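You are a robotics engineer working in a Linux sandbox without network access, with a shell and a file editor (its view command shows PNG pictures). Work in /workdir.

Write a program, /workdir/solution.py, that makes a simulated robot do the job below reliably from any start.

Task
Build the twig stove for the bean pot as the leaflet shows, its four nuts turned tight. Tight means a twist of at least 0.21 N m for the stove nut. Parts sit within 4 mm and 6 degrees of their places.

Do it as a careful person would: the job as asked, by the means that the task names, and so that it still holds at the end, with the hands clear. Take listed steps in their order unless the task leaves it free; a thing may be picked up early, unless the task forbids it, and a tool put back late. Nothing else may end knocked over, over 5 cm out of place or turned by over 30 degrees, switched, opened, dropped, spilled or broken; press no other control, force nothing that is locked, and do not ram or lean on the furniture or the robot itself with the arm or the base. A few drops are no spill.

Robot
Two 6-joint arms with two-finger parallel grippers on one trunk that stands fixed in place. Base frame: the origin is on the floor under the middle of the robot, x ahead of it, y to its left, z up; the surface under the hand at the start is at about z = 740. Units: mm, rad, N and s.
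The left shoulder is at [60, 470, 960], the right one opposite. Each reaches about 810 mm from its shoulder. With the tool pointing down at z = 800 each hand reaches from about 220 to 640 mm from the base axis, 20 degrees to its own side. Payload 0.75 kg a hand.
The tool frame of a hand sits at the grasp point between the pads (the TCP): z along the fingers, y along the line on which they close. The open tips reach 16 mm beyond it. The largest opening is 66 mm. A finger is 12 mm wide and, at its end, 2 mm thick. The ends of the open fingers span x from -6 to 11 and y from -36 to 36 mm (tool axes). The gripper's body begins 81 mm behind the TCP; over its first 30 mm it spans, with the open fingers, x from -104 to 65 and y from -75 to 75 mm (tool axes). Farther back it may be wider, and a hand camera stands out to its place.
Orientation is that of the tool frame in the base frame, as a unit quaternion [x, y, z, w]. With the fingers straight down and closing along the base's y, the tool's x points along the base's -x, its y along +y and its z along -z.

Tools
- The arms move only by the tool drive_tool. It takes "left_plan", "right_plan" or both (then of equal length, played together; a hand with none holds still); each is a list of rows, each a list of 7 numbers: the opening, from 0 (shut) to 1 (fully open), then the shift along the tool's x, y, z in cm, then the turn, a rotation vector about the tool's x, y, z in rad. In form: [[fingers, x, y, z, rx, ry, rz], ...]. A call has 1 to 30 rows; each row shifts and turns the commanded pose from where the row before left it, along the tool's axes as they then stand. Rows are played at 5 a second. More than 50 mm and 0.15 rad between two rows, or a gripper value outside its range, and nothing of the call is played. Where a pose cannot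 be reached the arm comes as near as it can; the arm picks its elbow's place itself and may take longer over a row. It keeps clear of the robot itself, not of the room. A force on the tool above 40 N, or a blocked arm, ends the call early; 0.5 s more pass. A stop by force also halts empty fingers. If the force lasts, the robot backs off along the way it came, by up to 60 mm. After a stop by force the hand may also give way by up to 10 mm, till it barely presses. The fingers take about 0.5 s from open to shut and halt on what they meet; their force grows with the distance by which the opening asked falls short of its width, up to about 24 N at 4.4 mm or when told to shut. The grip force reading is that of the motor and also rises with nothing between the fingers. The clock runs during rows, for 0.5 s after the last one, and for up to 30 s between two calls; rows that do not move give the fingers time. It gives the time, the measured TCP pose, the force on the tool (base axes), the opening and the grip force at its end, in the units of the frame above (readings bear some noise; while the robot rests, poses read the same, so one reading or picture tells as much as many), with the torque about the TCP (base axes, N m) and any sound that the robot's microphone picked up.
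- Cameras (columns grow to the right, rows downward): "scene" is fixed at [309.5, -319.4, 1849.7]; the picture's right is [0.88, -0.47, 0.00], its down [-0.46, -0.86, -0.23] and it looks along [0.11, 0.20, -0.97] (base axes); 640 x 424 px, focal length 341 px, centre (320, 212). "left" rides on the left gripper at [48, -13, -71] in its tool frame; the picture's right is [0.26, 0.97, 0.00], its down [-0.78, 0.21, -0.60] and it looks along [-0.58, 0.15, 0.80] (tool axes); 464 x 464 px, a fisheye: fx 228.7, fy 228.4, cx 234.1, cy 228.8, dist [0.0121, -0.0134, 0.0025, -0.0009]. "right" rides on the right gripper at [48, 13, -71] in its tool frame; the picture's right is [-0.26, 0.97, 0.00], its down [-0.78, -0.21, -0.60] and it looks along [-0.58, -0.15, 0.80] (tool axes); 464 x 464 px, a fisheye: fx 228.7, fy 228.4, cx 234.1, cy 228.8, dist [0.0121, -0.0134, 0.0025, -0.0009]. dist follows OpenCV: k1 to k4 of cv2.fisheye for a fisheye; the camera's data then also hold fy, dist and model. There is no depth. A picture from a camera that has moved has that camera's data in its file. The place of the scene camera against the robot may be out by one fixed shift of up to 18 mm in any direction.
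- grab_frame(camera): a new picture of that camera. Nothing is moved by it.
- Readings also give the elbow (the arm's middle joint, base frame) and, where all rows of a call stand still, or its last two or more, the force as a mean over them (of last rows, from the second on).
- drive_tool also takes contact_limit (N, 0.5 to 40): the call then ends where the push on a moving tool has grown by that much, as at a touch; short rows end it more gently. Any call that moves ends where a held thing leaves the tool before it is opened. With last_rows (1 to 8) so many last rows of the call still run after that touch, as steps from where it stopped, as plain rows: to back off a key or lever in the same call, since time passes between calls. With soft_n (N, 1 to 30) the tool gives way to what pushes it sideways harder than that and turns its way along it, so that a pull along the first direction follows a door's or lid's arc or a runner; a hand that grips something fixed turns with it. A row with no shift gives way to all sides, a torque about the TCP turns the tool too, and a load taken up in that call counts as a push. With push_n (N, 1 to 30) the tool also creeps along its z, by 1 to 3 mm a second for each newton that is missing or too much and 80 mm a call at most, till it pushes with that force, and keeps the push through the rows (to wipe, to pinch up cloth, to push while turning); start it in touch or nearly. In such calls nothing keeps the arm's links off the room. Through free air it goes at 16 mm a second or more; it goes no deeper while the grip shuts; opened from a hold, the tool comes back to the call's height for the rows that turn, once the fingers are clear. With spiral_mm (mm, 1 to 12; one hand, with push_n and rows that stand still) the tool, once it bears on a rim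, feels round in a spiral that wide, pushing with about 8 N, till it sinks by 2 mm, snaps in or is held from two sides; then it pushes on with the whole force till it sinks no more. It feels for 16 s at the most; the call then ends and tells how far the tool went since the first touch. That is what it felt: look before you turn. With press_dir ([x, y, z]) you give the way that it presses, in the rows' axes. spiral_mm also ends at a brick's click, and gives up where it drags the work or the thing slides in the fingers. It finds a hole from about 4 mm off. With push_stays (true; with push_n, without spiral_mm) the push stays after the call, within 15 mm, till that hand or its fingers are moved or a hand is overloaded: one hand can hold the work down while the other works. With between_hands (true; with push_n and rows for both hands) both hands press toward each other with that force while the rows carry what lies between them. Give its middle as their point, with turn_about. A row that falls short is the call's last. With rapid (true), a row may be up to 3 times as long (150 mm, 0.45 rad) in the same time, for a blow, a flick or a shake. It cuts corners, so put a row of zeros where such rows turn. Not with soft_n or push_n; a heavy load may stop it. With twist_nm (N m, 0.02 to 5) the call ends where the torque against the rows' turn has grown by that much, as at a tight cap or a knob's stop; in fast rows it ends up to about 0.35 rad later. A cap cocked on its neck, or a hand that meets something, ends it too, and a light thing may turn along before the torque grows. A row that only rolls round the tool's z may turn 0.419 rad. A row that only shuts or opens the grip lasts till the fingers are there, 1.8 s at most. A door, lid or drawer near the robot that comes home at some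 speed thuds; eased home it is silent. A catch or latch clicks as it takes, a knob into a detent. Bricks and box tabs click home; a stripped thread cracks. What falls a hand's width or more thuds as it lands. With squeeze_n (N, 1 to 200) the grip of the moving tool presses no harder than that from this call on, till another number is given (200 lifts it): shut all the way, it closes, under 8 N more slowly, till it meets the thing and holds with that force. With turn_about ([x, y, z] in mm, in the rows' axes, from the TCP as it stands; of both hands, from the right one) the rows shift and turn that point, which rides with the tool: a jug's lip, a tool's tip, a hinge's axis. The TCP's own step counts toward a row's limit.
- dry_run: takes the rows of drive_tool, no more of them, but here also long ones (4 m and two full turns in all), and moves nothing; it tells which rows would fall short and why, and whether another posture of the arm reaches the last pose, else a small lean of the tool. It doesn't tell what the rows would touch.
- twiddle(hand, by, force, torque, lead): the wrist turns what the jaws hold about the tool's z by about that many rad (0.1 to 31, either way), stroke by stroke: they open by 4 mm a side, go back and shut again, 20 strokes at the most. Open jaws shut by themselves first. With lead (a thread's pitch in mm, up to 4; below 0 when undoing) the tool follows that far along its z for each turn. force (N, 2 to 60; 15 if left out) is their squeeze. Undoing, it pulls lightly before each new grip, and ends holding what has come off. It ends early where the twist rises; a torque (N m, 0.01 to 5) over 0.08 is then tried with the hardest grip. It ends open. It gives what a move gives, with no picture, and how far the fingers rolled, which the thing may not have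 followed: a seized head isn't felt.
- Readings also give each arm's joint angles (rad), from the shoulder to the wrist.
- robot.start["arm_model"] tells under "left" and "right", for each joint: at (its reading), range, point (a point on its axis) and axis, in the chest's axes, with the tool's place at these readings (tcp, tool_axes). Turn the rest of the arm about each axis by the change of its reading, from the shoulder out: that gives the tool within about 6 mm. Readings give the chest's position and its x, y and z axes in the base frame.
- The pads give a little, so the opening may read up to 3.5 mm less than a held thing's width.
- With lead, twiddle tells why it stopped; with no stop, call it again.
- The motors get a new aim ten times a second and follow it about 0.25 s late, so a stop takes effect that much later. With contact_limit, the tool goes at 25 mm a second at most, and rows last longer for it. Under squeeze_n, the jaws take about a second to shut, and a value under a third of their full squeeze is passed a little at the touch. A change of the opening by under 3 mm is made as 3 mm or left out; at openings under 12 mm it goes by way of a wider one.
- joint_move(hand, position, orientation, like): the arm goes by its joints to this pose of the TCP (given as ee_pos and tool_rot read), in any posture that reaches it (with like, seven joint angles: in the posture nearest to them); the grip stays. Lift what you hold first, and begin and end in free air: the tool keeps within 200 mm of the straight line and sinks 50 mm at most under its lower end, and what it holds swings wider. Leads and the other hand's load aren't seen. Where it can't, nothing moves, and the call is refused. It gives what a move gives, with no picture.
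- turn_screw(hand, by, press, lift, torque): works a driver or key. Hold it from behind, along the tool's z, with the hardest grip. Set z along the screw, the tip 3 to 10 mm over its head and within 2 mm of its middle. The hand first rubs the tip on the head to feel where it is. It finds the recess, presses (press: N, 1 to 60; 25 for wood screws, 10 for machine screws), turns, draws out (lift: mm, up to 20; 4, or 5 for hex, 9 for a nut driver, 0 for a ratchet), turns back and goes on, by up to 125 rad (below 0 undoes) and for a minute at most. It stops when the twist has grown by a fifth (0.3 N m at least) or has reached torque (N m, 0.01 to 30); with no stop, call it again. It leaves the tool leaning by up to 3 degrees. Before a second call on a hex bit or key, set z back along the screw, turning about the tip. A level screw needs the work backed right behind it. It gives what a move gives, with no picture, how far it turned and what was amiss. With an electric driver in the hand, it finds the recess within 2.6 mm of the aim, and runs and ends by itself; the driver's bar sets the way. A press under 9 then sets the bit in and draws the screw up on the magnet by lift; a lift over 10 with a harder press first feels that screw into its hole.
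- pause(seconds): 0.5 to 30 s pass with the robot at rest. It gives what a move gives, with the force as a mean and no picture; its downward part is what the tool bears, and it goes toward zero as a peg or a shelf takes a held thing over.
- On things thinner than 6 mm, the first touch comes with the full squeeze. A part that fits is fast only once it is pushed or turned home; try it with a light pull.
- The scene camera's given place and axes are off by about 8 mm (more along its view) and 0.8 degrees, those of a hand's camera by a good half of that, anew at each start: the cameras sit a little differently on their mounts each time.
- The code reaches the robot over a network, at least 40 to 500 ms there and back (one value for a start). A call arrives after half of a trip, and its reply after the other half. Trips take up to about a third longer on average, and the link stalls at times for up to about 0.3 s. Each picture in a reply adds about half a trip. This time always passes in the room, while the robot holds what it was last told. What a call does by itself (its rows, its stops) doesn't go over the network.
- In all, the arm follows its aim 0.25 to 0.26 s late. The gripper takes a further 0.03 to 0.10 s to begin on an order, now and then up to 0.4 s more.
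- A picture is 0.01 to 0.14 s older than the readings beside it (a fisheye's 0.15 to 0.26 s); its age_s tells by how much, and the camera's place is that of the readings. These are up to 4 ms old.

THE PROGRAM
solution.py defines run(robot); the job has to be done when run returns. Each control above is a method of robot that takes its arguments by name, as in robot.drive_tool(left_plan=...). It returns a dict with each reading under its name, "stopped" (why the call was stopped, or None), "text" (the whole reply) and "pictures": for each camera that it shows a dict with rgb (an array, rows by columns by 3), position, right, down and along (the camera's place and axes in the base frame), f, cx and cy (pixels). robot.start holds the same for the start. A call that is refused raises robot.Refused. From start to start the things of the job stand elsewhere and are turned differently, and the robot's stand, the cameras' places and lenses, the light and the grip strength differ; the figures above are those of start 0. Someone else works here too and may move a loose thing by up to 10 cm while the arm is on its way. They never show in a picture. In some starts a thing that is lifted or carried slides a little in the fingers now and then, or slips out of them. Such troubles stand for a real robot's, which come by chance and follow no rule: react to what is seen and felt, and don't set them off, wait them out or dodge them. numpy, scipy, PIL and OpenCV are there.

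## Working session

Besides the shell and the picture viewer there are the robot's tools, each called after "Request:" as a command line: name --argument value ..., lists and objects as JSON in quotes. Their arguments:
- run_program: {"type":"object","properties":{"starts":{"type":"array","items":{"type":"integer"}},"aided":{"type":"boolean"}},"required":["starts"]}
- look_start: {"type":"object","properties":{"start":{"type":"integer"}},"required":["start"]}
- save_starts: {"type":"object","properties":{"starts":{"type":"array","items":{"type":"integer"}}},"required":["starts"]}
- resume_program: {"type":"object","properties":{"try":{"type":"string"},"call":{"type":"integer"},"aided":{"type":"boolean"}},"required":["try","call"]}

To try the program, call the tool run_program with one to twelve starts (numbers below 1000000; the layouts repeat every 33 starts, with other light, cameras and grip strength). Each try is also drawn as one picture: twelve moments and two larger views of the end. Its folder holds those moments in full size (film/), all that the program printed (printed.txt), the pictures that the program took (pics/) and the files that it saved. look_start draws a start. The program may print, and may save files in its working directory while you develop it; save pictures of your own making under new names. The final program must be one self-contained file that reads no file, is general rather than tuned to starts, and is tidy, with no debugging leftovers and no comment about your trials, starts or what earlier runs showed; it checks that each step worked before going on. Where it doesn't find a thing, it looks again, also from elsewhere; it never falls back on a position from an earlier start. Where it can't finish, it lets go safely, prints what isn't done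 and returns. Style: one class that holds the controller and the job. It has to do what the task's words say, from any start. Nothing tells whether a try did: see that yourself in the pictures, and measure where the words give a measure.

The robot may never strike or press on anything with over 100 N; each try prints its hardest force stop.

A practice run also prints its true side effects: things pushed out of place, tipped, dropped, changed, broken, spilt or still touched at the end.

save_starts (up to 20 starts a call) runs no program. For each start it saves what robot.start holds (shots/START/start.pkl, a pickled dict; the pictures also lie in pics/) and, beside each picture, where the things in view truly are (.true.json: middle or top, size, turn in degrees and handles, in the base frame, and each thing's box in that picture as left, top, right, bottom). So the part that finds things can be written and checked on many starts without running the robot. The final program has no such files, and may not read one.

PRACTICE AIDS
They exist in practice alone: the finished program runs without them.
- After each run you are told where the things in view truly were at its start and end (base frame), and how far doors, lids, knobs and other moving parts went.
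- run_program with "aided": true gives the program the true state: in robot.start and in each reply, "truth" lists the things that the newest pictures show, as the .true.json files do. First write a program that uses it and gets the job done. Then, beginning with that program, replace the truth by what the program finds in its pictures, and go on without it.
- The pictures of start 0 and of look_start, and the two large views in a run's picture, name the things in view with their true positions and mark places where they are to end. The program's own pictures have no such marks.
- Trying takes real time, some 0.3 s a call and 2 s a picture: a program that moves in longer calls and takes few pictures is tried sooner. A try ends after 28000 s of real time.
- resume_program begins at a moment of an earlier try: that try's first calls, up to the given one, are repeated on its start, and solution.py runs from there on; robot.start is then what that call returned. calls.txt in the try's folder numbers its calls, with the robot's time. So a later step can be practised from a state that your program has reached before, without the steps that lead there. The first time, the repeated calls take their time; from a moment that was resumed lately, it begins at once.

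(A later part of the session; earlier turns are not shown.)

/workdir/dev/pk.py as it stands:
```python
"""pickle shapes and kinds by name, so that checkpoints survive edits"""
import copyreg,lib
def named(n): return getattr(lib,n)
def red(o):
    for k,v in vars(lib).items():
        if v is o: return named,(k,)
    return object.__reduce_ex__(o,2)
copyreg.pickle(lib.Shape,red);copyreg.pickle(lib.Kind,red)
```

```bash
cd /workdir; cat dev/src/g_robot.py; cat dev/dv.py
```

```text
# --------------------------------------------------------------------------------- the robot

VIEW_TURNS = np.array([rotation(lean * DEG * spin[:3, 0]) @ roll[:3, :3] @ DOWN
                       for lean, count in ((0, 1), (15, 8), (30, 8)) for spin in spins(count) for roll in spins(18)])
SURVEY = {"left": [(20, 30), (-60, 0), (80, 150), (60, 380), (-100, 420), (-140, 260), (-140, 90)],
          "right": [(20, -30), (-70, 0), (150, -130), (165, -290), (110, -430), (-80, -440), (-20, -260),
                    (-150, -300), (-150, -100)]}
RELAY_EFFORT = 3.0
TIGHT = 0.3


class Setback(Exception):
    """A step did not work out and has to be tried afresh."""


class StoveBuilder:
    """The robot's controller and the job."""

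    def __init__(self, robot):
        self.robot = robot
        self.left, self.right = self.arms = Arm("left"), Arm("right")
        self.fixtures = [Thing(TABLE_TOP, pose()), Thing(STAND, pose())]
        self.board = self.base = None
        self.parts = []
        self.step, self.setbacks = None, 0
        self.random = np.random.default_rng(0)
        self.read(robot.start)

    def things(self, *but):
        """All that is known to stand about, but for these things and for what the hands hold."""
        left_out = [*but, self.left.load, self.right.load]
        return [thing for thing in self.fixtures + self.parts if thing not in left_out]

    def other(self, arm):
        return self.left if arm is self.right else self.right

    # ---- moving

    def read(self, reply):
        for arm in self.arms:
            arm.read(reply)
        return reply

    def swing(self, arm, joints):
        """Moves by the joints, after which the arm's command is known exactly."""
        arm.command, = arm.commands([joints])
        tool = arm.links(arm.command)[-1]
        self.read(self.robot.joint_move(
            hand=arm.side, position=tool[:3, 3].tolist(), orientation=Rotation.from_matrix(tool[:3, :3]).as_quat().tolist(),
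            like=np.insert(arm.command * arm.signs, 2, 0).tolist()))

    def play(self, arm, path, rest=0, **options):
        """Takes the joints along a path, one point of it a row, and adds `rest` rows that stand still.

        Tells whether the move was ended by a twist that the options set as its limit.
        """
        path = list(path) + [path[-1]] * rest
        for first in range(0, len(path), 30):
            commands = [arm.command] + arm.commands(path[first:first + 30])
            tools = [arm.links(command)[-1] for command in commands]
            rows = [[float(arm.opening / 66), *(to_change(inverse(before) @ after) / [10, 10, 10, 1, 1, 1]).tolist()]
                    for before, after in zip(tools, tools[1:])]
            reply = self.robot.drive_tool(**{f"{arm.side}_plan": rows}, **options)
            arm.command = commands[-1]
            self.read(reply)
            if reply["stopped"] or "out of reach" in reply["text"]:
                arm.command = arm.target = arm.joints
                if "torque grew" in reply["text"]:
                    return True
                raise Setback(reply["stopped"] or "a pose was out of reach")
        return False

    @staticmethod
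    def pace(arm, corners, stride):
        """Joint readings along a path with these corners, up to `stride` mm apart, with gentle ends."""
        fine = np.vstack([np.linspace(a, b, 8, endpoint=False) for a, b in zip(corners, corners[1:])] + [corners[-1]])
        tools = np.array([arm.links(joints)[-1] for joints in fine])
        shifts = norm(np.diff(tools[:, :3, 3], axis=0))
        turns = norm(np.diff(tools[:, :3, :3], axis=0).reshape(-1, 9)) / 2 ** 0.5
        lengths = np.r_[0, np.cumsum(np.max([shifts, 350 * turns, 200 * np.abs(np.diff(fine, axis=0)).max(1)], 0) + 1e-9)]
        count = int(np.ceil(lengths[-1] / stride))
        steps = np.r_[0.3, 0.7, np.ones(count - 1), 0.7, 0.3] if count > 1 else np.ones(1)
        marks = np.cumsum(steps) / steps.sum() * lengths[-1]
        return np.array([np.interp(marks, lengths, column) for column in fine.T]).T

    def slide(self, arm, goal, stride=12, rest=0, **options):
        """Moves the tool along a straight line."""
        corners = arm.solve(between(arm.tool_at(arm.target), pose(arm.trim) @ goal, np.linspace(0, 1, 6)))
        if (arm.leeway(corners[1:]) < -0.08).any():
            raise Setback("a straight move would leave the arm's reach")
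        self.play(arm, self.pace(arm, corners, stride), rest, **options)

    def settle(self, arm, goal, point, within, stride=6, tries=4):
        """Slides to the goal, and trims the way till the given point of the tool is within so much of its place."""
        for count in range(tries):
            self.slide(arm, goal, stride)
            miss = carry(goal, point) - carry(arm.tool, point)
            self.note('settle', miss) #DEV
            if norm(miss / within) < 1:
                break
            arm.trim = np.clip(arm.trim + 0.6 * miss, -9, 9)

    def set_fingers(self, arm, opening, **options):
        arm.opening = opening
        self.play(arm, [arm.target], **options)

    def route(self, arm, goal, things):
        """The legs up, across and down of the lowest clear way to these joint readings; it may bend toward the robot."""
        balls = arm.balls()
        lowest = min(arm.tool[2, 3], arm.tool_at(goal)[2, 3])
        ways = itertools.product(np.arange(lowest, max(lowest + 1, 1100), 20), (0, 60, 130))
        ends = arm.tools_at([arm.rise(joints, 1000)[-1] for joints in (arm.target, goal)])
        room = min(14, clearance(ends, balls, things).min() - 2)
        for height, detour in sorted(ways, key=sum):
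            up, down = arm.rise(arm.target, height), arm.rise(goal, height)[::-1]
            midway = (up[-1] + down[0]) / 2
            if detour:
                midway = np.clip(arm.solve(pose(-detour * X) @ arm.tool_at(midway)), arm.LOW + 0.04, arm.HIGH - 0.04)
            across = [up[-1], midway, down[0]]
            if clearance(arm.tools_at(self.pace(arm, across, 15)), balls, things).min() > room:
                return up, across, down
        raise Setback("there is no clear way for the hand")

    def travel(self, arm, tool, opening=None, rest=1):
        """Takes the tool to a pose over the top of everything; the other arm makes way."""
        arm.opening = arm.opening if opening is None else opening
        goal, other = arm.solve(tool), self.other(arm)
        legs = self.route(arm, goal, self.things())
        path = np.vstack([self.pace(arm, leg, stride) for leg, stride in zip(legs, (30, 42, 25)) if len(leg) > 1])
        if not other.parked and tool is not arm.home and clearance(arm.tools_at(path), arm.balls(), other.bulk()).min() < 25:
            self.park(other)
        arm.parked, arm.trim = False, np.zeros(3)
        self.play(arm, path, rest)

    def park(self, arm):
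        if not arm.parked:
            self.travel(arm, arm.home, rest=0)
            arm.parked = True

    # ---- seeing

    def grab(self, camera):
        return Picture(self.robot.grab_frame(camera=camera)["pictures"][camera])

    def look(self, arm):
        """A new picture from the arm's camera, with its fingers masked."""
        picture = self.grab(arm.side)
        picture.arm, picture.joints, picture.frame = arm, arm.joints, arm.tool @ arm.mount
        for piece in Hand(arm.width).pieces():
            picture.cover(carry(inverse(arm.mount), piece))
        self.keep(picture) #DEV
        return picture

    def viewpoint(self, arm, target, distance, slant, screens, obstacles, shunned=(), floor=0):
        """The cost and the tool's pose of the best view of the target, at about this distance and slant.

        The view is to be from another side than the shunned points.
        """
        turns = np.tile(VIEW_TURNS, (4, 1, 1))
        stretch = np.repeat([1, 1.25, 1.6, 2.2], len(VIEW_TURNS))
        sights = turns @ arm.mount[:3, :3] @ unit(Z - 0.38 * Y)
        eyes = target - distance * stretch[:, None] * sights
        tools = poses(eyes - turns @ arm.mount[:3, 3], turns)
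        joints = arm.solve(tools)
        costs = (4 * stretch + 4 * np.abs(np.arccos(-sights[:, 2]) - slant) + 0.4 * norm(joints - arm.joints)
                 + 10 * screened(eyes, target, screens) + self.random.random(len(eyes)))
        for point in shunned:
            costs += 4 * np.exp(-(norm(sights - unit(target - point)) / 0.5) ** 2)
        order = np.argsort(costs)
        order = order[(arm.leeway(joints[order]) > 0.1) & (tools[order, 2, 3] > floor)]
        for some in np.array_split(order, len(order) // 40 + 1):
            free = some[clearance(tools[some], arm.balls(), obstacles) > 24]
            if len(free):
                return costs[free[0]], tools[free[0]]
        return np.inf, None

    def find_mount(self, arm):
        """Learns where the camera sits from how it shows the open fingers."""
        picture = Picture(self.robot.start["pictures"][arm.side])
        picture.frame = pose()
        match = Fit([picture], Hand(arm.width), inverse(arm.mount), doubt(4.5, 0.3, arm.mount)).best(8)
        arm.mount = inverse(match.pose)

    def overview(self):
        """Finds the board and the base roughly with the scene camera; the arms move if they hide them."""
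        for waist in (0.0, 0.5, 0.9, 0.25):
            for arm in self.arms[::-1]:
                self.swing(arm, arm.solve(arm.home) + waist * arm.sign * np.eye(6)[0])
            scene, robot = self.grab("scene"), self.fixtures + self.left.bulk() + self.right.bulk()
            stances = [pose(Z * BOARD_TOP, rotation(Z * angle * DEG)) for angle in range(-10, 11, 2)]
            guesses = scan([scene], LAID_BOARD, stances, grid(280, 620, -300, 200, 6), most=300)[:3]
            board = max((Fit([scene], LAID_BOARD, guess, doubt(5, (0.3, 0.3, 1.5)), robot[1:]).best()
                         for _, guess in guesses), key=merit)
            guesses = scan([scene], BASE, spins(72), carry(board.pose, grid(-130, 200, -200, 200, 6)), most=200)[:6]
            base = max((Fit([scene], BASE, guess, doubt(4, (1, 1, 3)), robot[1:]).best(2)
                        for _, guess in guesses), key=merit)
            in_view = base.length * norm(scene.eye - base.pose[:3, 3]) / scene.focal[0]
            self.note('overview', board.share, base.share, in_view) #DEV
            if min(board.share, base.share) > 0.5 and in_view > 1500:
                level = upright(board.pose, BOARD_TOP)
                self.board = Thing(BOARD, level)
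                self.base = Thing(BASE, upright(level @ inverse(board.pose) @ base.pose, BOARD_TOP))
                return
        raise Setback("the board and the base were not found")

    def survey(self):
        """Pictures of all of the board and of the table around it."""
        pictures = []
        for arm in self.arms:
            taken = []
            for x, y in SURVEY[arm.side]:
                target = carry(self.board.pose, (x, y, 15))
                _, tool = self.viewpoint(arm, target, 255, 15 * DEG, [], self.things(), [each.eye for each in taken], 940)
                if tool is not None:
                    self.travel(arm, tool, 66)
                    taken.append(self.look(arm))
            self.park(arm)
            pictures += taken
        return pictures

    def calibrate(self, pictures):
        """Learns the arms' errors, and the poses of the base and the board."""
        marks = [self.base, self.board, Thing(TOP, self.board.pose @ pose((60, 328, 10)))]
        spreads = [doubt(4, (1.5, 2, 1)), doubt(0.4, 0.1), doubt((3, 3, 0.4), (0.1, 0.1, 1))]
        calibration = Calibration(self.arms, marks, spreads, doubt((15, 15, 0), (0, 0, 1), self.board.pose))

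        def seek(picture, mark):
            return picture, mark, calibration.seek(picture, mark, marks + [Thing(RACKED, self.board.pose)])

        for arm in self.arms:
            own = [picture for picture in pictures if picture.arm is arm]
            first = max((seek(picture, self.base) for picture in own[:3]), key=lambda sighting: sighting[2].merit)
            calibration.learn(*first)
            for picture, mark in itertools.product(own, marks):
                if (picture, mark) != first[:2]:
                    calibration.learn(*seek(picture, mark))
        for picture in pictures:
            picture.frame = picture.arm.tool_at(picture.joints) @ picture.arm.mount
        self.say('calibrated', len(calibration.misses), np.sort(calibration.misses)[-3:].astype(int)) #DEV

    def get_bearings(self):
        for arm in self.arms:
            self.find_mount(arm)
        self.overview()
        leaflet = Thing(LEAFLET, self.board.pose @ pose((-15, -15, 0)))
        aside = min(self.board.pose[1, 3], -18)
        self.right.elbow_room = 20 - aside
        self.fixtures += [self.board, self.base, leaflet, Thing(WALL_AND_SILL, pose(Y * aside))]
        pictures = self.survey()
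        self.checkpoint('surveyed') #DEV
        self.calibrate(pictures)
        leaflet.pose = self.board.pose
        return pictures

"""development wrapper: logging, checkpoints"""
import os
os.environ['OPENBLAS_NUM_THREADS']='1'
import pickle,time,sys,traceback
import numpy as np
np.set_printoptions(precision=2,suppress=True,linewidth=200)
from lib import *
import pk
class Tap:
    def __init__(s,robot): s._r=robot;s.start=robot.start;s.Refused=robot.Refused;s.n=0;s.last=robot.start;s.truth=robot.start.get('truth');s.f=open('replies.pkl','wb');s.data=None
    def __getattr__(s,k):
        def call(**kw):
            s.n+=1;r=getattr(s._r,k)(**kw)
            if 'left_ee_pos' in r: s.last=r
            if r.get('truth'): s.truth=r['truth']
            if k=='grab_frame': s.data=list(r['pictures'].values())[0]
            pickle.dump((s.n,k,kw,{a:b for a,b in r.items() if a!='pictures'}),s.f);s.f.flush()
            return r
        return call
def extra(r):
    return ' / '.join(l for l in r['text'].split('\n') if not l.startswith(('time:','chest','left_','right_')) and 'joints allow' not in l)
class Dev(StoveBuilder):
    def __init__(s,robot):
        s._log=open('log.txt','w');s._np=0;os.makedirs('looks',exist_ok=True);s._mv=open('moves.pkl','wb');s._mk=open('marks.pkl','wb')
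        super().__init__(Tap(robot))
    def note(s,*a):
        print('[%d %.0f]'%(s.robot.n,s.robot.last['time']),*[round(float(x),2) if isinstance(x,(float,np.floating)) else x for x in a],file=s._log,flush=True)
    def say(s,*a): s.note(*a);print('[%d]'%s.robot.n,*[round(float(x),2) if isinstance(x,(float,np.floating)) else x for x in a])
    def keep(s,p):
        p.n=s.robot.n
        pickle.dump(dict(data=s.robot.data,side=p.arm.side,joints=p.joints,width=p.arm.width,errors=p.arm.errors,mount=p.arm.mount,truth=s.robot.truth),open('looks/%04d.pkl'%s.robot.n,'wb'))
    def mark(s,p,shape,m):
        pickle.dump((p.n,shape,inverse(p.frame)@m.pose,m.share),s._mk);s._mk.flush()
    def read(s,r):
        super().read(r)
        pickle.dump((s.robot.n,[(a.command,a.joints,a.lead,a.width,a.force) for a in s.arms]),s._mv);s._mv.flush()
        if s.robot.n and extra(r): s.note('TEXT',extra(r))
        return r
    def checkpoint(s,name):
        pickle.dump({k:v for k,v in s.__dict__.items() if k[0]!='_' and k!='robot'},open('ck_%d.pkl'%s.robot.n,'wb'));s.note('CHECKPOINT',name)
    def restore(s,path):
        s.__dict__.update(pickle.load(open('/workdir/runs/'+path,'rb')));s.robot.n=int(path.split('_')[-1][:-4]);s.read(s.robot.start)
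        for a in s.arms:
            if not hasattr(a,'target'): a.target=a.joints;a.trim=np.zeros(3);a.lead=np.zeros(6)
```

```bash
cd /workdir; cat dev/src/a_head.py dev/src/b_shape.py dev/src/c_parts.py
```

```text
"""Builds the twig stove with two arms, guided by the hand cameras.

Lengths are in mm and angles in rad. A pose is a 4 x 4 matrix that takes points of a frame into
its parent's; a small change of pose is six numbers, a shift and a rotation vector.
"""
import itertools
from functools import cached_property

import cv2
import numpy as np
from scipy.linalg import block_diag
from scipy.optimize import linear_sum_assignment
from scipy.spatial.transform import Rotation

cv2.setNumThreads(1)

DEG = np.pi / 180
X, Y, Z = np.eye(3)
DOWN = np.diag([-1.0, 1, -1])


# ------------------------------------------------------------------------------------- poses

def pose(place=(0, 0, 0), turn=None):
    result = np.eye(4)
    result[:3, 3] = place
    if turn is not None:
        result[:3, :3] = turn
    return result


def poses(places, turns):
    result = np.tile(np.eye(4), (len(places), 1, 1))
    result[:, :3, 3], result[:, :3, :3] = places, turns
    return result


def rotation(vector):
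    return cv2.Rodrigues(np.asarray(vector, float))[0]


def rotation_vector(matrix):
    return Rotation.from_matrix(matrix[:3, :3]).as_rotvec()


def turned(vector):
    return pose(turn=rotation(vector))


def inverse(frame):
    return pose(-frame[:3, :3].T @ frame[:3, 3], frame[:3, :3].T)


def carry(frame, points):
    return np.asarray(points) @ frame[:3, :3].T + frame[:3, 3]


def carry_all(frames, points):
    return points @ frames[:, :3, :3].transpose(0, 2, 1) + frames[:, None, :3, 3]


def from_change(change):
    return pose(change[:3], rotation(change[3:]))


def to_change(frame):
    return np.r_[frame[:3, 3], rotation_vector(frame)]


def raised(frame, height, up=Z):
    return pose(height * up) @ frame


def upright(frame, height):
    """The frame set level at this height."""
    return pose((*frame[:2, 3], height), rotation(Z * np.arctan2(frame[1, 0], frame[0, 0])))


def spins(count):
    """So many evenly spread turns about the z axis."""
    return np.array([turned(Z * 2 * np.pi * index / count) for index in range(count)])


def grid(x0, x1, y0, y1, step):
    return np.array([(x, y, 0) for x in np.arange(x0, x1 + 1, step) for y in np.arange(y0, y1 + 1, step)], float)


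def between(start, end, shares):
    """Poses on the straight way from one pose to another."""
    twist = rotation_vector(end @ inverse(start))
    return np.array([pose(start[:3, 3] + share * (end - start)[:3, 3], rotation(share * twist) @ start[:3, :3])
                     for share in shares])


def norm(vectors):
    return np.linalg.norm(vectors, axis=-1)


def unit(vectors):
    return vectors / (norm(vectors)[..., None] + 1e-12)


def adjoint(frame):
    """Takes a small change of pose from a frame into its parent."""
    result = np.kron(np.eye(2), frame[:3, :3])
    result[:3, 3:] = np.cross(frame[:3, 3], frame[:3, :3].T).T
    return result


def doubt(shift, turn, about=None):
    """Covariance of a pose; shift (mm) and turn (degrees) are deviations in the frame `about`."""
    spread = np.diag(np.r_[np.ones(3) * shift, np.ones(3) * turn * DEG] ** 2)
    return spread if about is None else adjoint(about) @ spread @ adjoint(about).T
def show(frame): return (to_change(frame) / [1, 1, 1, DEG, DEG, DEG]).round(1) #DEV

# ------------------------------------------------------------------------------------ shapes

class Shape:
    """A solid of boxes (x0, x1, y0, y1, z0, z1) and rods (x, y, radius, z0, z1), less bores.

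    Bores are given like rods. Rings (centre, axis, radius) are further outlines on its faces.
    Between the two heights `rounded` it shows no edges.
    """

    def __init__(self, boxes=(), rods=(), bores=(), rings=(), rounded=(0, 0), step=2.5):
        boxes = np.sort(np.array(boxes, float).reshape(-1, 3, 2))
        self.low, self.high = boxes[..., 0], boxes[..., 1]
        self.rods = np.array(rods, float).reshape(-1, 5)
        self.bores = np.array(bores, float).reshape(-1, 5)
        self.rings, self.rounded, self.step = rings, rounded, step
        corners = [self.low, self.high]
        for x, y, radius, z0, z1 in self.rods:
            corners.append([[x - radius, y - radius, z0], [x + radius, y + radius, z1]])
        corners = np.vstack(corners)
        self.bounds = np.array([corners.min(0), corners.max(0)])
        self.middle = self.bounds.mean(0)
        self.radius = norm(self.bounds[1] - self.middle)

    @staticmethod
    def _rod_distance(points, rods):
        across = np.hypot(points[:, None, 0] - rods[:, 0], points[:, None, 1] - rods[:, 1]) - rods[:, 2]
        along = np.maximum(rods[:, 3] - points[:, None, 2], points[:, None, 2] - rods[:, 4])
        outside = np.hypot(np.maximum(across, 0), np.maximum(along, 0))
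        return (outside + np.minimum(np.maximum(across, along), 0)).min(1, initial=1e6)

    def distance(self, points):
        """Distance of each point from the surface, below zero inside."""
        beyond = np.maximum(self.low - points[:, None], points[:, None] - self.high)
        boxes = norm(np.maximum(beyond, 0)) + np.minimum(beyond.max(2), 0)
        solid = np.minimum(boxes.min(1, initial=1e6), self._rod_distance(points, self.rods))
        return np.maximum(solid, -self._rod_distance(points, self.bores))

    def _line(self, start, end):
        count = max(1, round(norm(end - start) / self.step))
        share = (np.arange(count)[:, None] + 0.5) / count
        return start + share * (end - start), np.tile((end - start) / count, (count, 1))

    def _circle(self, centre, axis, radius):
        count = max(12, round(2 * np.pi * radius / self.step))
        angle = np.arange(count)[:, None] * 2 * np.pi / count
        first = np.roll(axis, 1)
        outward = np.cos(angle) * first + np.sin(angle) * np.cross(axis, first)
        return centre + radius * outward, np.cross(axis, outward) * 2 * np.pi * radius / count, outward

    @cached_property
    def creases(self):
        """Points on the solid's edges, each with the short piece of edge that it stands for."""
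        pieces = []
        for low, high in zip(self.low, self.high):
            for axis, first, second in itertools.product(range(3), (0, 1), (0, 1)):
                start = np.where(np.roll([0, first, second], axis), high, low)
                end = np.where(np.roll([1, first, second], axis), high, low)
                points, runs = self._line(start, end)
                pieces.append((points, runs, np.tile(np.roll(Y, axis), (len(points), 1))))
        for x, y, radius, *heights in np.vstack([self.rods, self.bores]):
            pieces += [self._circle(np.array([x, y, z]), Z, radius) for z in heights]
        points, runs, first = (np.vstack(column) for column in zip(*pieces))
        second = np.cross(unit(runs), first)
        filled = sum(self.distance(points + a * first + b * second) < 0
                     for a, b in itertools.product((-0.2, 0.2), repeat=2))
        rings = [self._circle(np.array(centre, float), axis, radius) for centre, axis, radius in self.rings]
        return (np.vstack([points[filled % 2 == 1]] + [ring[0] for ring in rings]),
                np.vstack([runs[filled % 2 == 1]] + [ring[1] for ring in rings]))

    def outline(self, eye):
        """The edges, and the flanks of the rods as seen from this point."""
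        pieces = [self.creases]
        for x, y, radius, z0, z1 in self.rods:
            away = np.hypot(eye[0] - x, eye[1] - y)
            if away > 1.2 * radius:
                for side in (-1, 1):
                    angle = np.arctan2(eye[1] - y, eye[0] - x) + side * np.arccos(radius / away)
                    foot = np.array([x + radius * np.cos(angle), y + radius * np.sin(angle), 0])
                    pieces.append(self._line(foot + z0 * Z, foot + z1 * Z))
        points, runs = (np.vstack(column) for column in zip(*pieces))
        sharp = (points[:, 2] <= self.rounded[0]) | (points[:, 2] >= self.rounded[1])
        return points[sharp], runs[sharp]

    @cached_property
    def balls(self):
        """Balls (x, y, z, radius) of no size along the edges, which stand for the solid on a move."""
        points = self.creases[0]
        points = points[np.unique(np.round(points / 7), axis=0, return_index=True)[1]]
        return np.c_[points, np.zeros(len(points))]

    @staticmethod
    def _through_circles(points, ways, rods):
        dx, dy = points[:, :1] - rods[:, 0], points[:, 1:2] - rods[:, 1]
        square = ways[:, :1] ** 2 + ways[:, 1:2] ** 2
        nearest = -(dx * ways[:, :1] + dy * ways[:, 1:2]) / square
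        half = np.sqrt(np.maximum(nearest ** 2 - (dx * dx + dy * dy - rods[:, 2] ** 2) / square, 0))
        return nearest - half, nearest + half

    @staticmethod
    def _through_slabs(points, ways, low, high):
        enter, leave = 0.0, np.inf
        for axis in range(points.shape[1]):
            first = (low[:, axis] - points[:, axis, None]) / ways[:, axis, None]
            second = (high[:, axis] - points[:, axis, None]) / ways[:, axis, None]
            enter = np.maximum(enter, np.minimum(first, second))
            leave = np.minimum(leave, np.maximum(first, second))
        return enter, leave

    def hides(self, points, eye, margin=-0.05):
        """Which points the solid, grown by the margin, hides from the eye."""
        ways = unit(eye - points) + 1e-9
        enter, leave = self._through_slabs(points, ways, self.bounds[:1] - margin, self.bounds[1:] + margin)
        hidden = (enter < leave)[:, 0]
        if not hidden.any():
            return hidden
        points, ways = points[hidden], ways[hidden]
        rods = self.rods + margin * np.array([0, 0, 1, -1, 1])
        box_in, box_out = self._through_slabs(points, ways, self.low - margin, self.high + margin)
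        end_in, end_out = self._through_slabs(points[:, 2:], ways[:, 2:], rods[:, 3:4], rods[:, 4:])
        rod_in, rod_out = self._through_circles(points, ways, rods)
        enter = np.hstack([box_in, np.maximum(end_in, rod_in)])
        leave = np.hstack([box_out, np.minimum(end_out, rod_out)])
        struck = (enter < leave) & (enter < norm(eye - points)[:, None])
        for bore in self.bores - margin * np.array([0, 0, 1, 0, 0]):
            bore_in, bore_out = self._through_circles(points, ways, bore[None])
            struck &= (enter < bore_in) | (leave > bore_out)
        hidden[hidden] = struck.any(1)
        return hidden


class Thing:
    """A shape at a pose. A part of the stove also has a kind."""

    def __init__(self, shape, frame, kind=None):
        self.shape, self.pose, self.kind, self.fitted = shape, frame, kind, False

    @property
    def middle(self):
        return carry(self.pose, self.shape.middle)


class Place:
    """Where a part can be put: a pose on the base, the top or the board.

    entry: the height over it at which the part begins to be guided
    fall: the height over it at which the part is let go
    onward: the effort of getting the part from here to its seat
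    """

    def __init__(self, host, frame, entry=0.0, fall=0.0, onward=np.inf):
        self.host, self.frame, self.entry, self.fall, self.onward = host, frame, entry, fall, onward

    @property
    def pose(self):
        return self.host.pose @ self.frame

    @property
    def up(self):
        return self.host.pose[:3, 2]

    def over(self, frames, height):
        return raised(frames, height, self.up)


def screened(points, eye, things):
    """Which of the points the things hide from the eye."""
    hidden = np.zeros(len(points), bool)
    for thing in things:
        back = inverse(thing.pose)
        hidden |= thing.shape.hides(carry(back, points), carry(back, eye), 0.7)
    return hidden


def clearance(frames, balls, things, most=30.0):
    """For each frame, the least gap between the things and the balls that ride in that frame."""
    centres = carry_all(frames, balls[:, :3])
    radii = np.broadcast_to(balls[:, 3], centres.shape[:2])
    gaps = np.full(radii.shape, most)
    for thing in things:
        near = norm(centres - thing.middle) < thing.shape.radius + radii + gaps
        local = carry(inverse(thing.pose), centres[near])
        close = norm(local - np.clip(local, *thing.shape.bounds)) <= np.maximum(radii[near] + gaps[near], 0)
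        near[near] = close
        gaps[near] = np.minimum(gaps[near], thing.shape.distance(local[close]) - radii[near])
    return gaps.min(1)


def gap_at(point, things):
    return min(thing.shape.distance(carry(inverse(thing.pose), [point]))[0] for thing in things)

# ------------------------------------------------------------------------------------- parts

def mirrored(boxes):
    """The boxes and their mirror images to the left and right."""
    return [(x0, x1, side * y0, side * y1, z0, z1) for x0, x1, y0, y1, z0, z1 in boxes for side in SIDES]


def all_round(boxes):
    """The boxes and their copies on the other three sides of a square."""
    result = list(boxes)
    for _ in range(3):
        boxes = [(-y0, -y1, x0, x1, z0, z1) for x0, x1, y0, y1, z0, z1 in boxes]
        result += boxes
    return result


SIDES = (-1, 1)
TABLE, BOARD_TOP = 740.0, 752.0
STUDS = [(75 * x, 75 * y) for x in SIDES for y in SIDES]
REST_HOLES = [(61, 0), (0, 61), (-61, 0), (0, -61)]
VENTS = [((14.5 * index, 1.5 * side, 89), Y, 2.7) for index in range(-3, 4) for side in SIDES]

BRICK_RACKS, WALL_RACKS = (-130, -178, -226), (-273, -313, -353, -393)
STRIP_HOLES = (-135, -185, -235, -285, -339, -381)

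SLAB_AND_STRIP = [(-160, 160, -425, 425, -12, 0), (-100, -70, -401, -115, 0, 16)]
BOARD = Shape(
    SLAB_AND_STRIP
    + [(30, 120, y + 2 * side, y + 6.5 * side, 0, 20) for y in WALL_RACKS for side in SIDES]
    + [(50, 110, y + 11 * side, y + 16 * side, 0, 18) for y in BRICK_RACKS for side in SIDES],
    bores=[(-85, y, 4.5, 0.3, 16) for y in STRIP_HOLES])
BASE = Shape(
    [(-134.3, 87, -87.2, 87.2, 10.5, 20.1), (69.5, 72, -47, 47, 20, 30.2)]
    + mirrored([(-47, 47, 69.5, 72, 20, 30.2), (46, 72, 44.4, 47, 20, 30.2),
                (44.4, 47, 46, 72, 20, 30.2), (-47, -44.4, 46, 72, 20, 30.2)])
    + all_round([(46, 48.5, -48.5, 48.5, 20, 30.2), (68.2, 82, 68.2, 82, 20, 120)]
                + mirrored([(60.5, 75, 69.5, 72.6, 20, 119), (60.5, 75, 77.5, 80.5, 20, 119)])),
    [(x, y, 3, 120, 139) for x, y in STUDS] + [(-113.2, 21 * side, 9, 20, 33.8) for side in SIDES],
    [(-113.2, 21 * side, 4.5, 20.1, 33.8) for side in SIDES])
PAN = Shape([(-44, 44, -44, 44, 0, 2)] + all_round([(42, 44, -44, 44, 0, 22)]))
GRATE = Shape([(-44, 44, 13.33 * index - 4, 13.33 * index + 4, 8, 13.2) for index in range(-3, 4)]
              + [(33 * side, 44 * side, -44, 44, 8, 13.2) for side in SIDES] + [(-17.7, 17.7, -3.6, 3.6, 13, 29)]
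              + all_round([(33, 40, 33, 40, 0, 8)]))
BRICK = Shape([(-43, 43, -9, 9, 0, 86)])
WALL = Shape([(-67, 67, -1.5, 1.5, 0, 99)], rings=VENTS)
FRONT = Shape([(-67, 67, -1.5, 1.5, 0, 31), (-67, 67, -1.5, 1.5, 79.3, 99)]
              + [(34 * side, 67 * side, -1.5, 1.5, 0, 99) for side in SIDES], rings=VENTS)
TOP = Shape([(-87, 87, -87, 87, 0, 3)], [(0, 0, 42.1, 3, 19)],
            [(0, 0, 39, 0, 19)] + [(x, y, 4.5, 0, 3) for x, y in STUDS] + [(x, y, 4.8, 0, 3) for x, y in REST_HOLES])
NUT = Shape(rods=[(0, 0, 8, 0, 3.8), (0, 0, 13.8, 3.8, 15)], bores=[(0, 0, 3.7, 0, 15)], step=0.8)
REST = Shape(rods=[(0, 0, 3.6, 0, 13), (0, 0, 9.5, 13, 41), (0, 0, 7.2, 41, 45)], rounded=(40.9, 44.9), step=0.8)
BAR = Shape([(-28.7, 28.7, -5.9, 5.9, 23.8, 36)], [(21 * side, 0, 3.5, 0, 23.8) for side in SIDES], step=1)
RACKED_BOXES = ([(37, 123, y - 9, y + 9, 0, 86) for y in BRICK_RACKS]
                + [(8, 142, y - 1.5, y + 1.5, 0, 99) for y in WALL_RACKS])
RACKED = Shape(RACKED_BOXES)
LAID_BOARD = Shape(SLAB_AND_STRIP + RACKED_BOXES + [(-27, 147, 241, 415, 10, 13)])
LEAFLET = Shape([(180 + 45 * step, 650, -40, 540, -12, 35 + 42 * step) for step in range(5)])
WALL_AND_SILL = Shape([(-300, 1000, -700, -615, 0, 1800), (-300, 1000, -700, -545, 1140, 1240)])
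TABLE_TOP = Shape([(180, 1000, -900, 900, TABLE - 40, TABLE)])
STAND = Shape([(-200, 183, -650, 650, 700, 836)], [(60, 470 * side, 70, 836, 1000) for side in SIDES])
GRIPPER = Shape([(-25, 25, -78, 78, -100, -72), (25, 68, -30, 30, -95, -64), (-112, 0, -27, 27, -135, -94),
                 (-30, 30, -30, 30, -235, -100)])
PINCH = np.array([4.0, 0, 11])


def at(x, y, z, heading=0):
    return pose((x, y, z), rotation(Z * heading * DEG))


class Kind:
    """What all parts of one sort have in common.

    folds: in how many turns about its z axis the part is the same; None if it is round
    seats: its places on the base; those of the nuts and the rests are on the top
    racks: the places on the board that are made for it
    leans: the turns (degrees) by which it may be tipped when it lies about
    poises: the leans (degrees) in which it may be laid down on the way
    pinches: where to take it, the best first: frames along whose y axis the fingers close, each with the width there
    tilts: by how many degrees the hand may lean, about the line on which the fingers close
    gape: the room to leave at each finger
    entry, fall: those of its seats
    weight: in N, where it is enough to make the arm sag
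    """

    def __init__(self, name, shape, folds, seats, racks, leans, poises, pinches, tilts, gape, entry, fall=0, weight=0):
        self.name, self.shape, self.seats, self.racks = name, shape, seats, racks
        self.gape, self.entry, self.fall, self.weight = gape, entry, fall, weight
        self.round, self.small = folds is None, shape.radius < 50
        self.folds = spins(folds or 20)
        self.stances = [stance for lean in [0 * X, *leans] for stance in self._stances(lean, 24 if self.small else 48)]
        self.poises = [stance for lean in poises for stance in self._stances(lean * X, 8 if self.small else 12)]
        self.grips, self.widths, self.strains = map(np.array, zip(*[
            (pinch @ pose(turn=rotation(Y * tilt * DEG) @ DOWN) @ pose(-PINCH), width, 0.2 * rank)
            for rank, group in enumerate(pinches) for pinch, width in group
            for tilt in sorted({side * tilt for tilt in tilts for side in SIDES})]))

    def squared(self, frame):
        """The same pose; a round part's is turned about its axis so that its y axis is level."""
        return frame @ turned(Z * np.arctan2(frame[2, 1], frame[2, 0])) if self.round else frame

    def _stances(self, lean, headings):
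        """The part, tipped like this, with its middle over the origin and its foot on the ground, in all headings."""
        frame = turned(lean * DEG) @ pose(-self.shape.middle)
        frames = spins(headings) @ raised(frame, -carry(frame, self.shape.creases[0])[:, 2].min())
        return frames if norm(lean) % 180 else frames[:len(frames) // len(self.folds)]


ALL_TILTS = range(0, 151, 10)
PANS = Kind("ash pan", PAN, 4, [at(0, 0, 20)], [at(95, 165, 0)], [], [0],
            [[(at(x, 43, 17, heading), 2) for x in {off, -off} for heading in (0, 180)] for off in (0, 12, 24)],
            range(0, 49, 6), gape=10, entry=10.2, fall=1)
GRATES = Kind("fire grate", GRATE, 2, [at(0, 0, 34)], [at(-30, 165, 0)], [12 * X, 12 * Y], [0],
              [[(at(0, 0, 22.5), 7.2)], [(at(9 * side, 0, 22.5), 7.2) for side in SIDES], [(at(0, 0, 22.5, 90), 35.4)]],
              range(0, 49, 4), gape=11, entry=8)
BRICKS = Kind("fire brick", BRICK, 2, [at(59, 0, 20, 90), at(0, 59, 20), at(0, -59, 20)],
              [at(80, y, 0) for y in BRICK_RACKS], [90 * X], [0],
              [[(at(0, 0, 74), 18)], [(at(14 * side, 0, 74), 18) for side in SIDES]], range(0, 55, 6),
              gape=7, entry=10.2)
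EDGE_PINCHES = [[(at(x, 0, 89), 3) for x in {off, -off}] for off in (0, 15, 30)]
WALLS = Kind("stove wall", WALL, 2, [at(75, 0, 20, 90), at(0, 75, 20), at(0, -75, 20)],
             [at(75, y, 0) for y in WALL_RACKS[1:]], [90 * X], [], EDGE_PINCHES, range(0, 55, 6),
             gape=8, entry=99, fall=3)
FRONTS = Kind("stove front", FRONT, 2, [at(-75, 0, 20, 90)], [at(75, WALL_RACKS[0], 0)], [90 * X], [],
              EDGE_PINCHES, range(0, 55, 6), gape=8, entry=99, fall=3)
TOPS = Kind("stove top", TOP, 4, [at(0, 0, 120)], [at(60, 328, 10)], [], [0],
            [[(at(0, 0, 0, around) @ at(0, 40.5, 11.5, heading), 3.3)
              for around in (0, 30, 60) for heading in (0, 180)]], range(0, 41, 8), gape=9, entry=19, weight=7)
NUTS = Kind("stove nut", NUT, None, [at(x, y, 3) for x, y in STUDS], [], [22 * X, 45 * X, 68 * X, 90 * X, 180 * X],
            [0, 90], [[(at(0, 0, 11), 27)]], ALL_TILTS, gape=9, entry=16, fall=8)
RESTS = Kind("pot rest", REST, None, [at(x, y, -10) for x, y in REST_HOLES],
             [at(-85, y, 3) for y in STRIP_HOLES[:4]], [70 * X, 90 * X, 180 * X], [90],
             [[(at(0, 0, 33), 19)]], ALL_TILTS, gape=10, entry=13, fall=1)
BARS = Kind("twig bar", BAR, 2, [at(-113.2, 0, 20, 90)], [at(-85, np.mean(STRIP_HOLES[4:]), 0, 90)],
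            [17 * Y, 65 * X, 90 * X, 115 * X, 180 * X], [90],
            [[(at(0, 0, 31), 11.8), (at(0, 0, 30) @ turned(90 * DEG * X), 12.2)], [(at(0, 0, 31, 90), 57.4)]],
            ALL_TILTS, gape=10, entry=13.8, fall=1)
STEPS = [PANS, GRATES, BRICKS, WALLS, FRONTS, TOPS, NUTS, RESTS, BARS]
```

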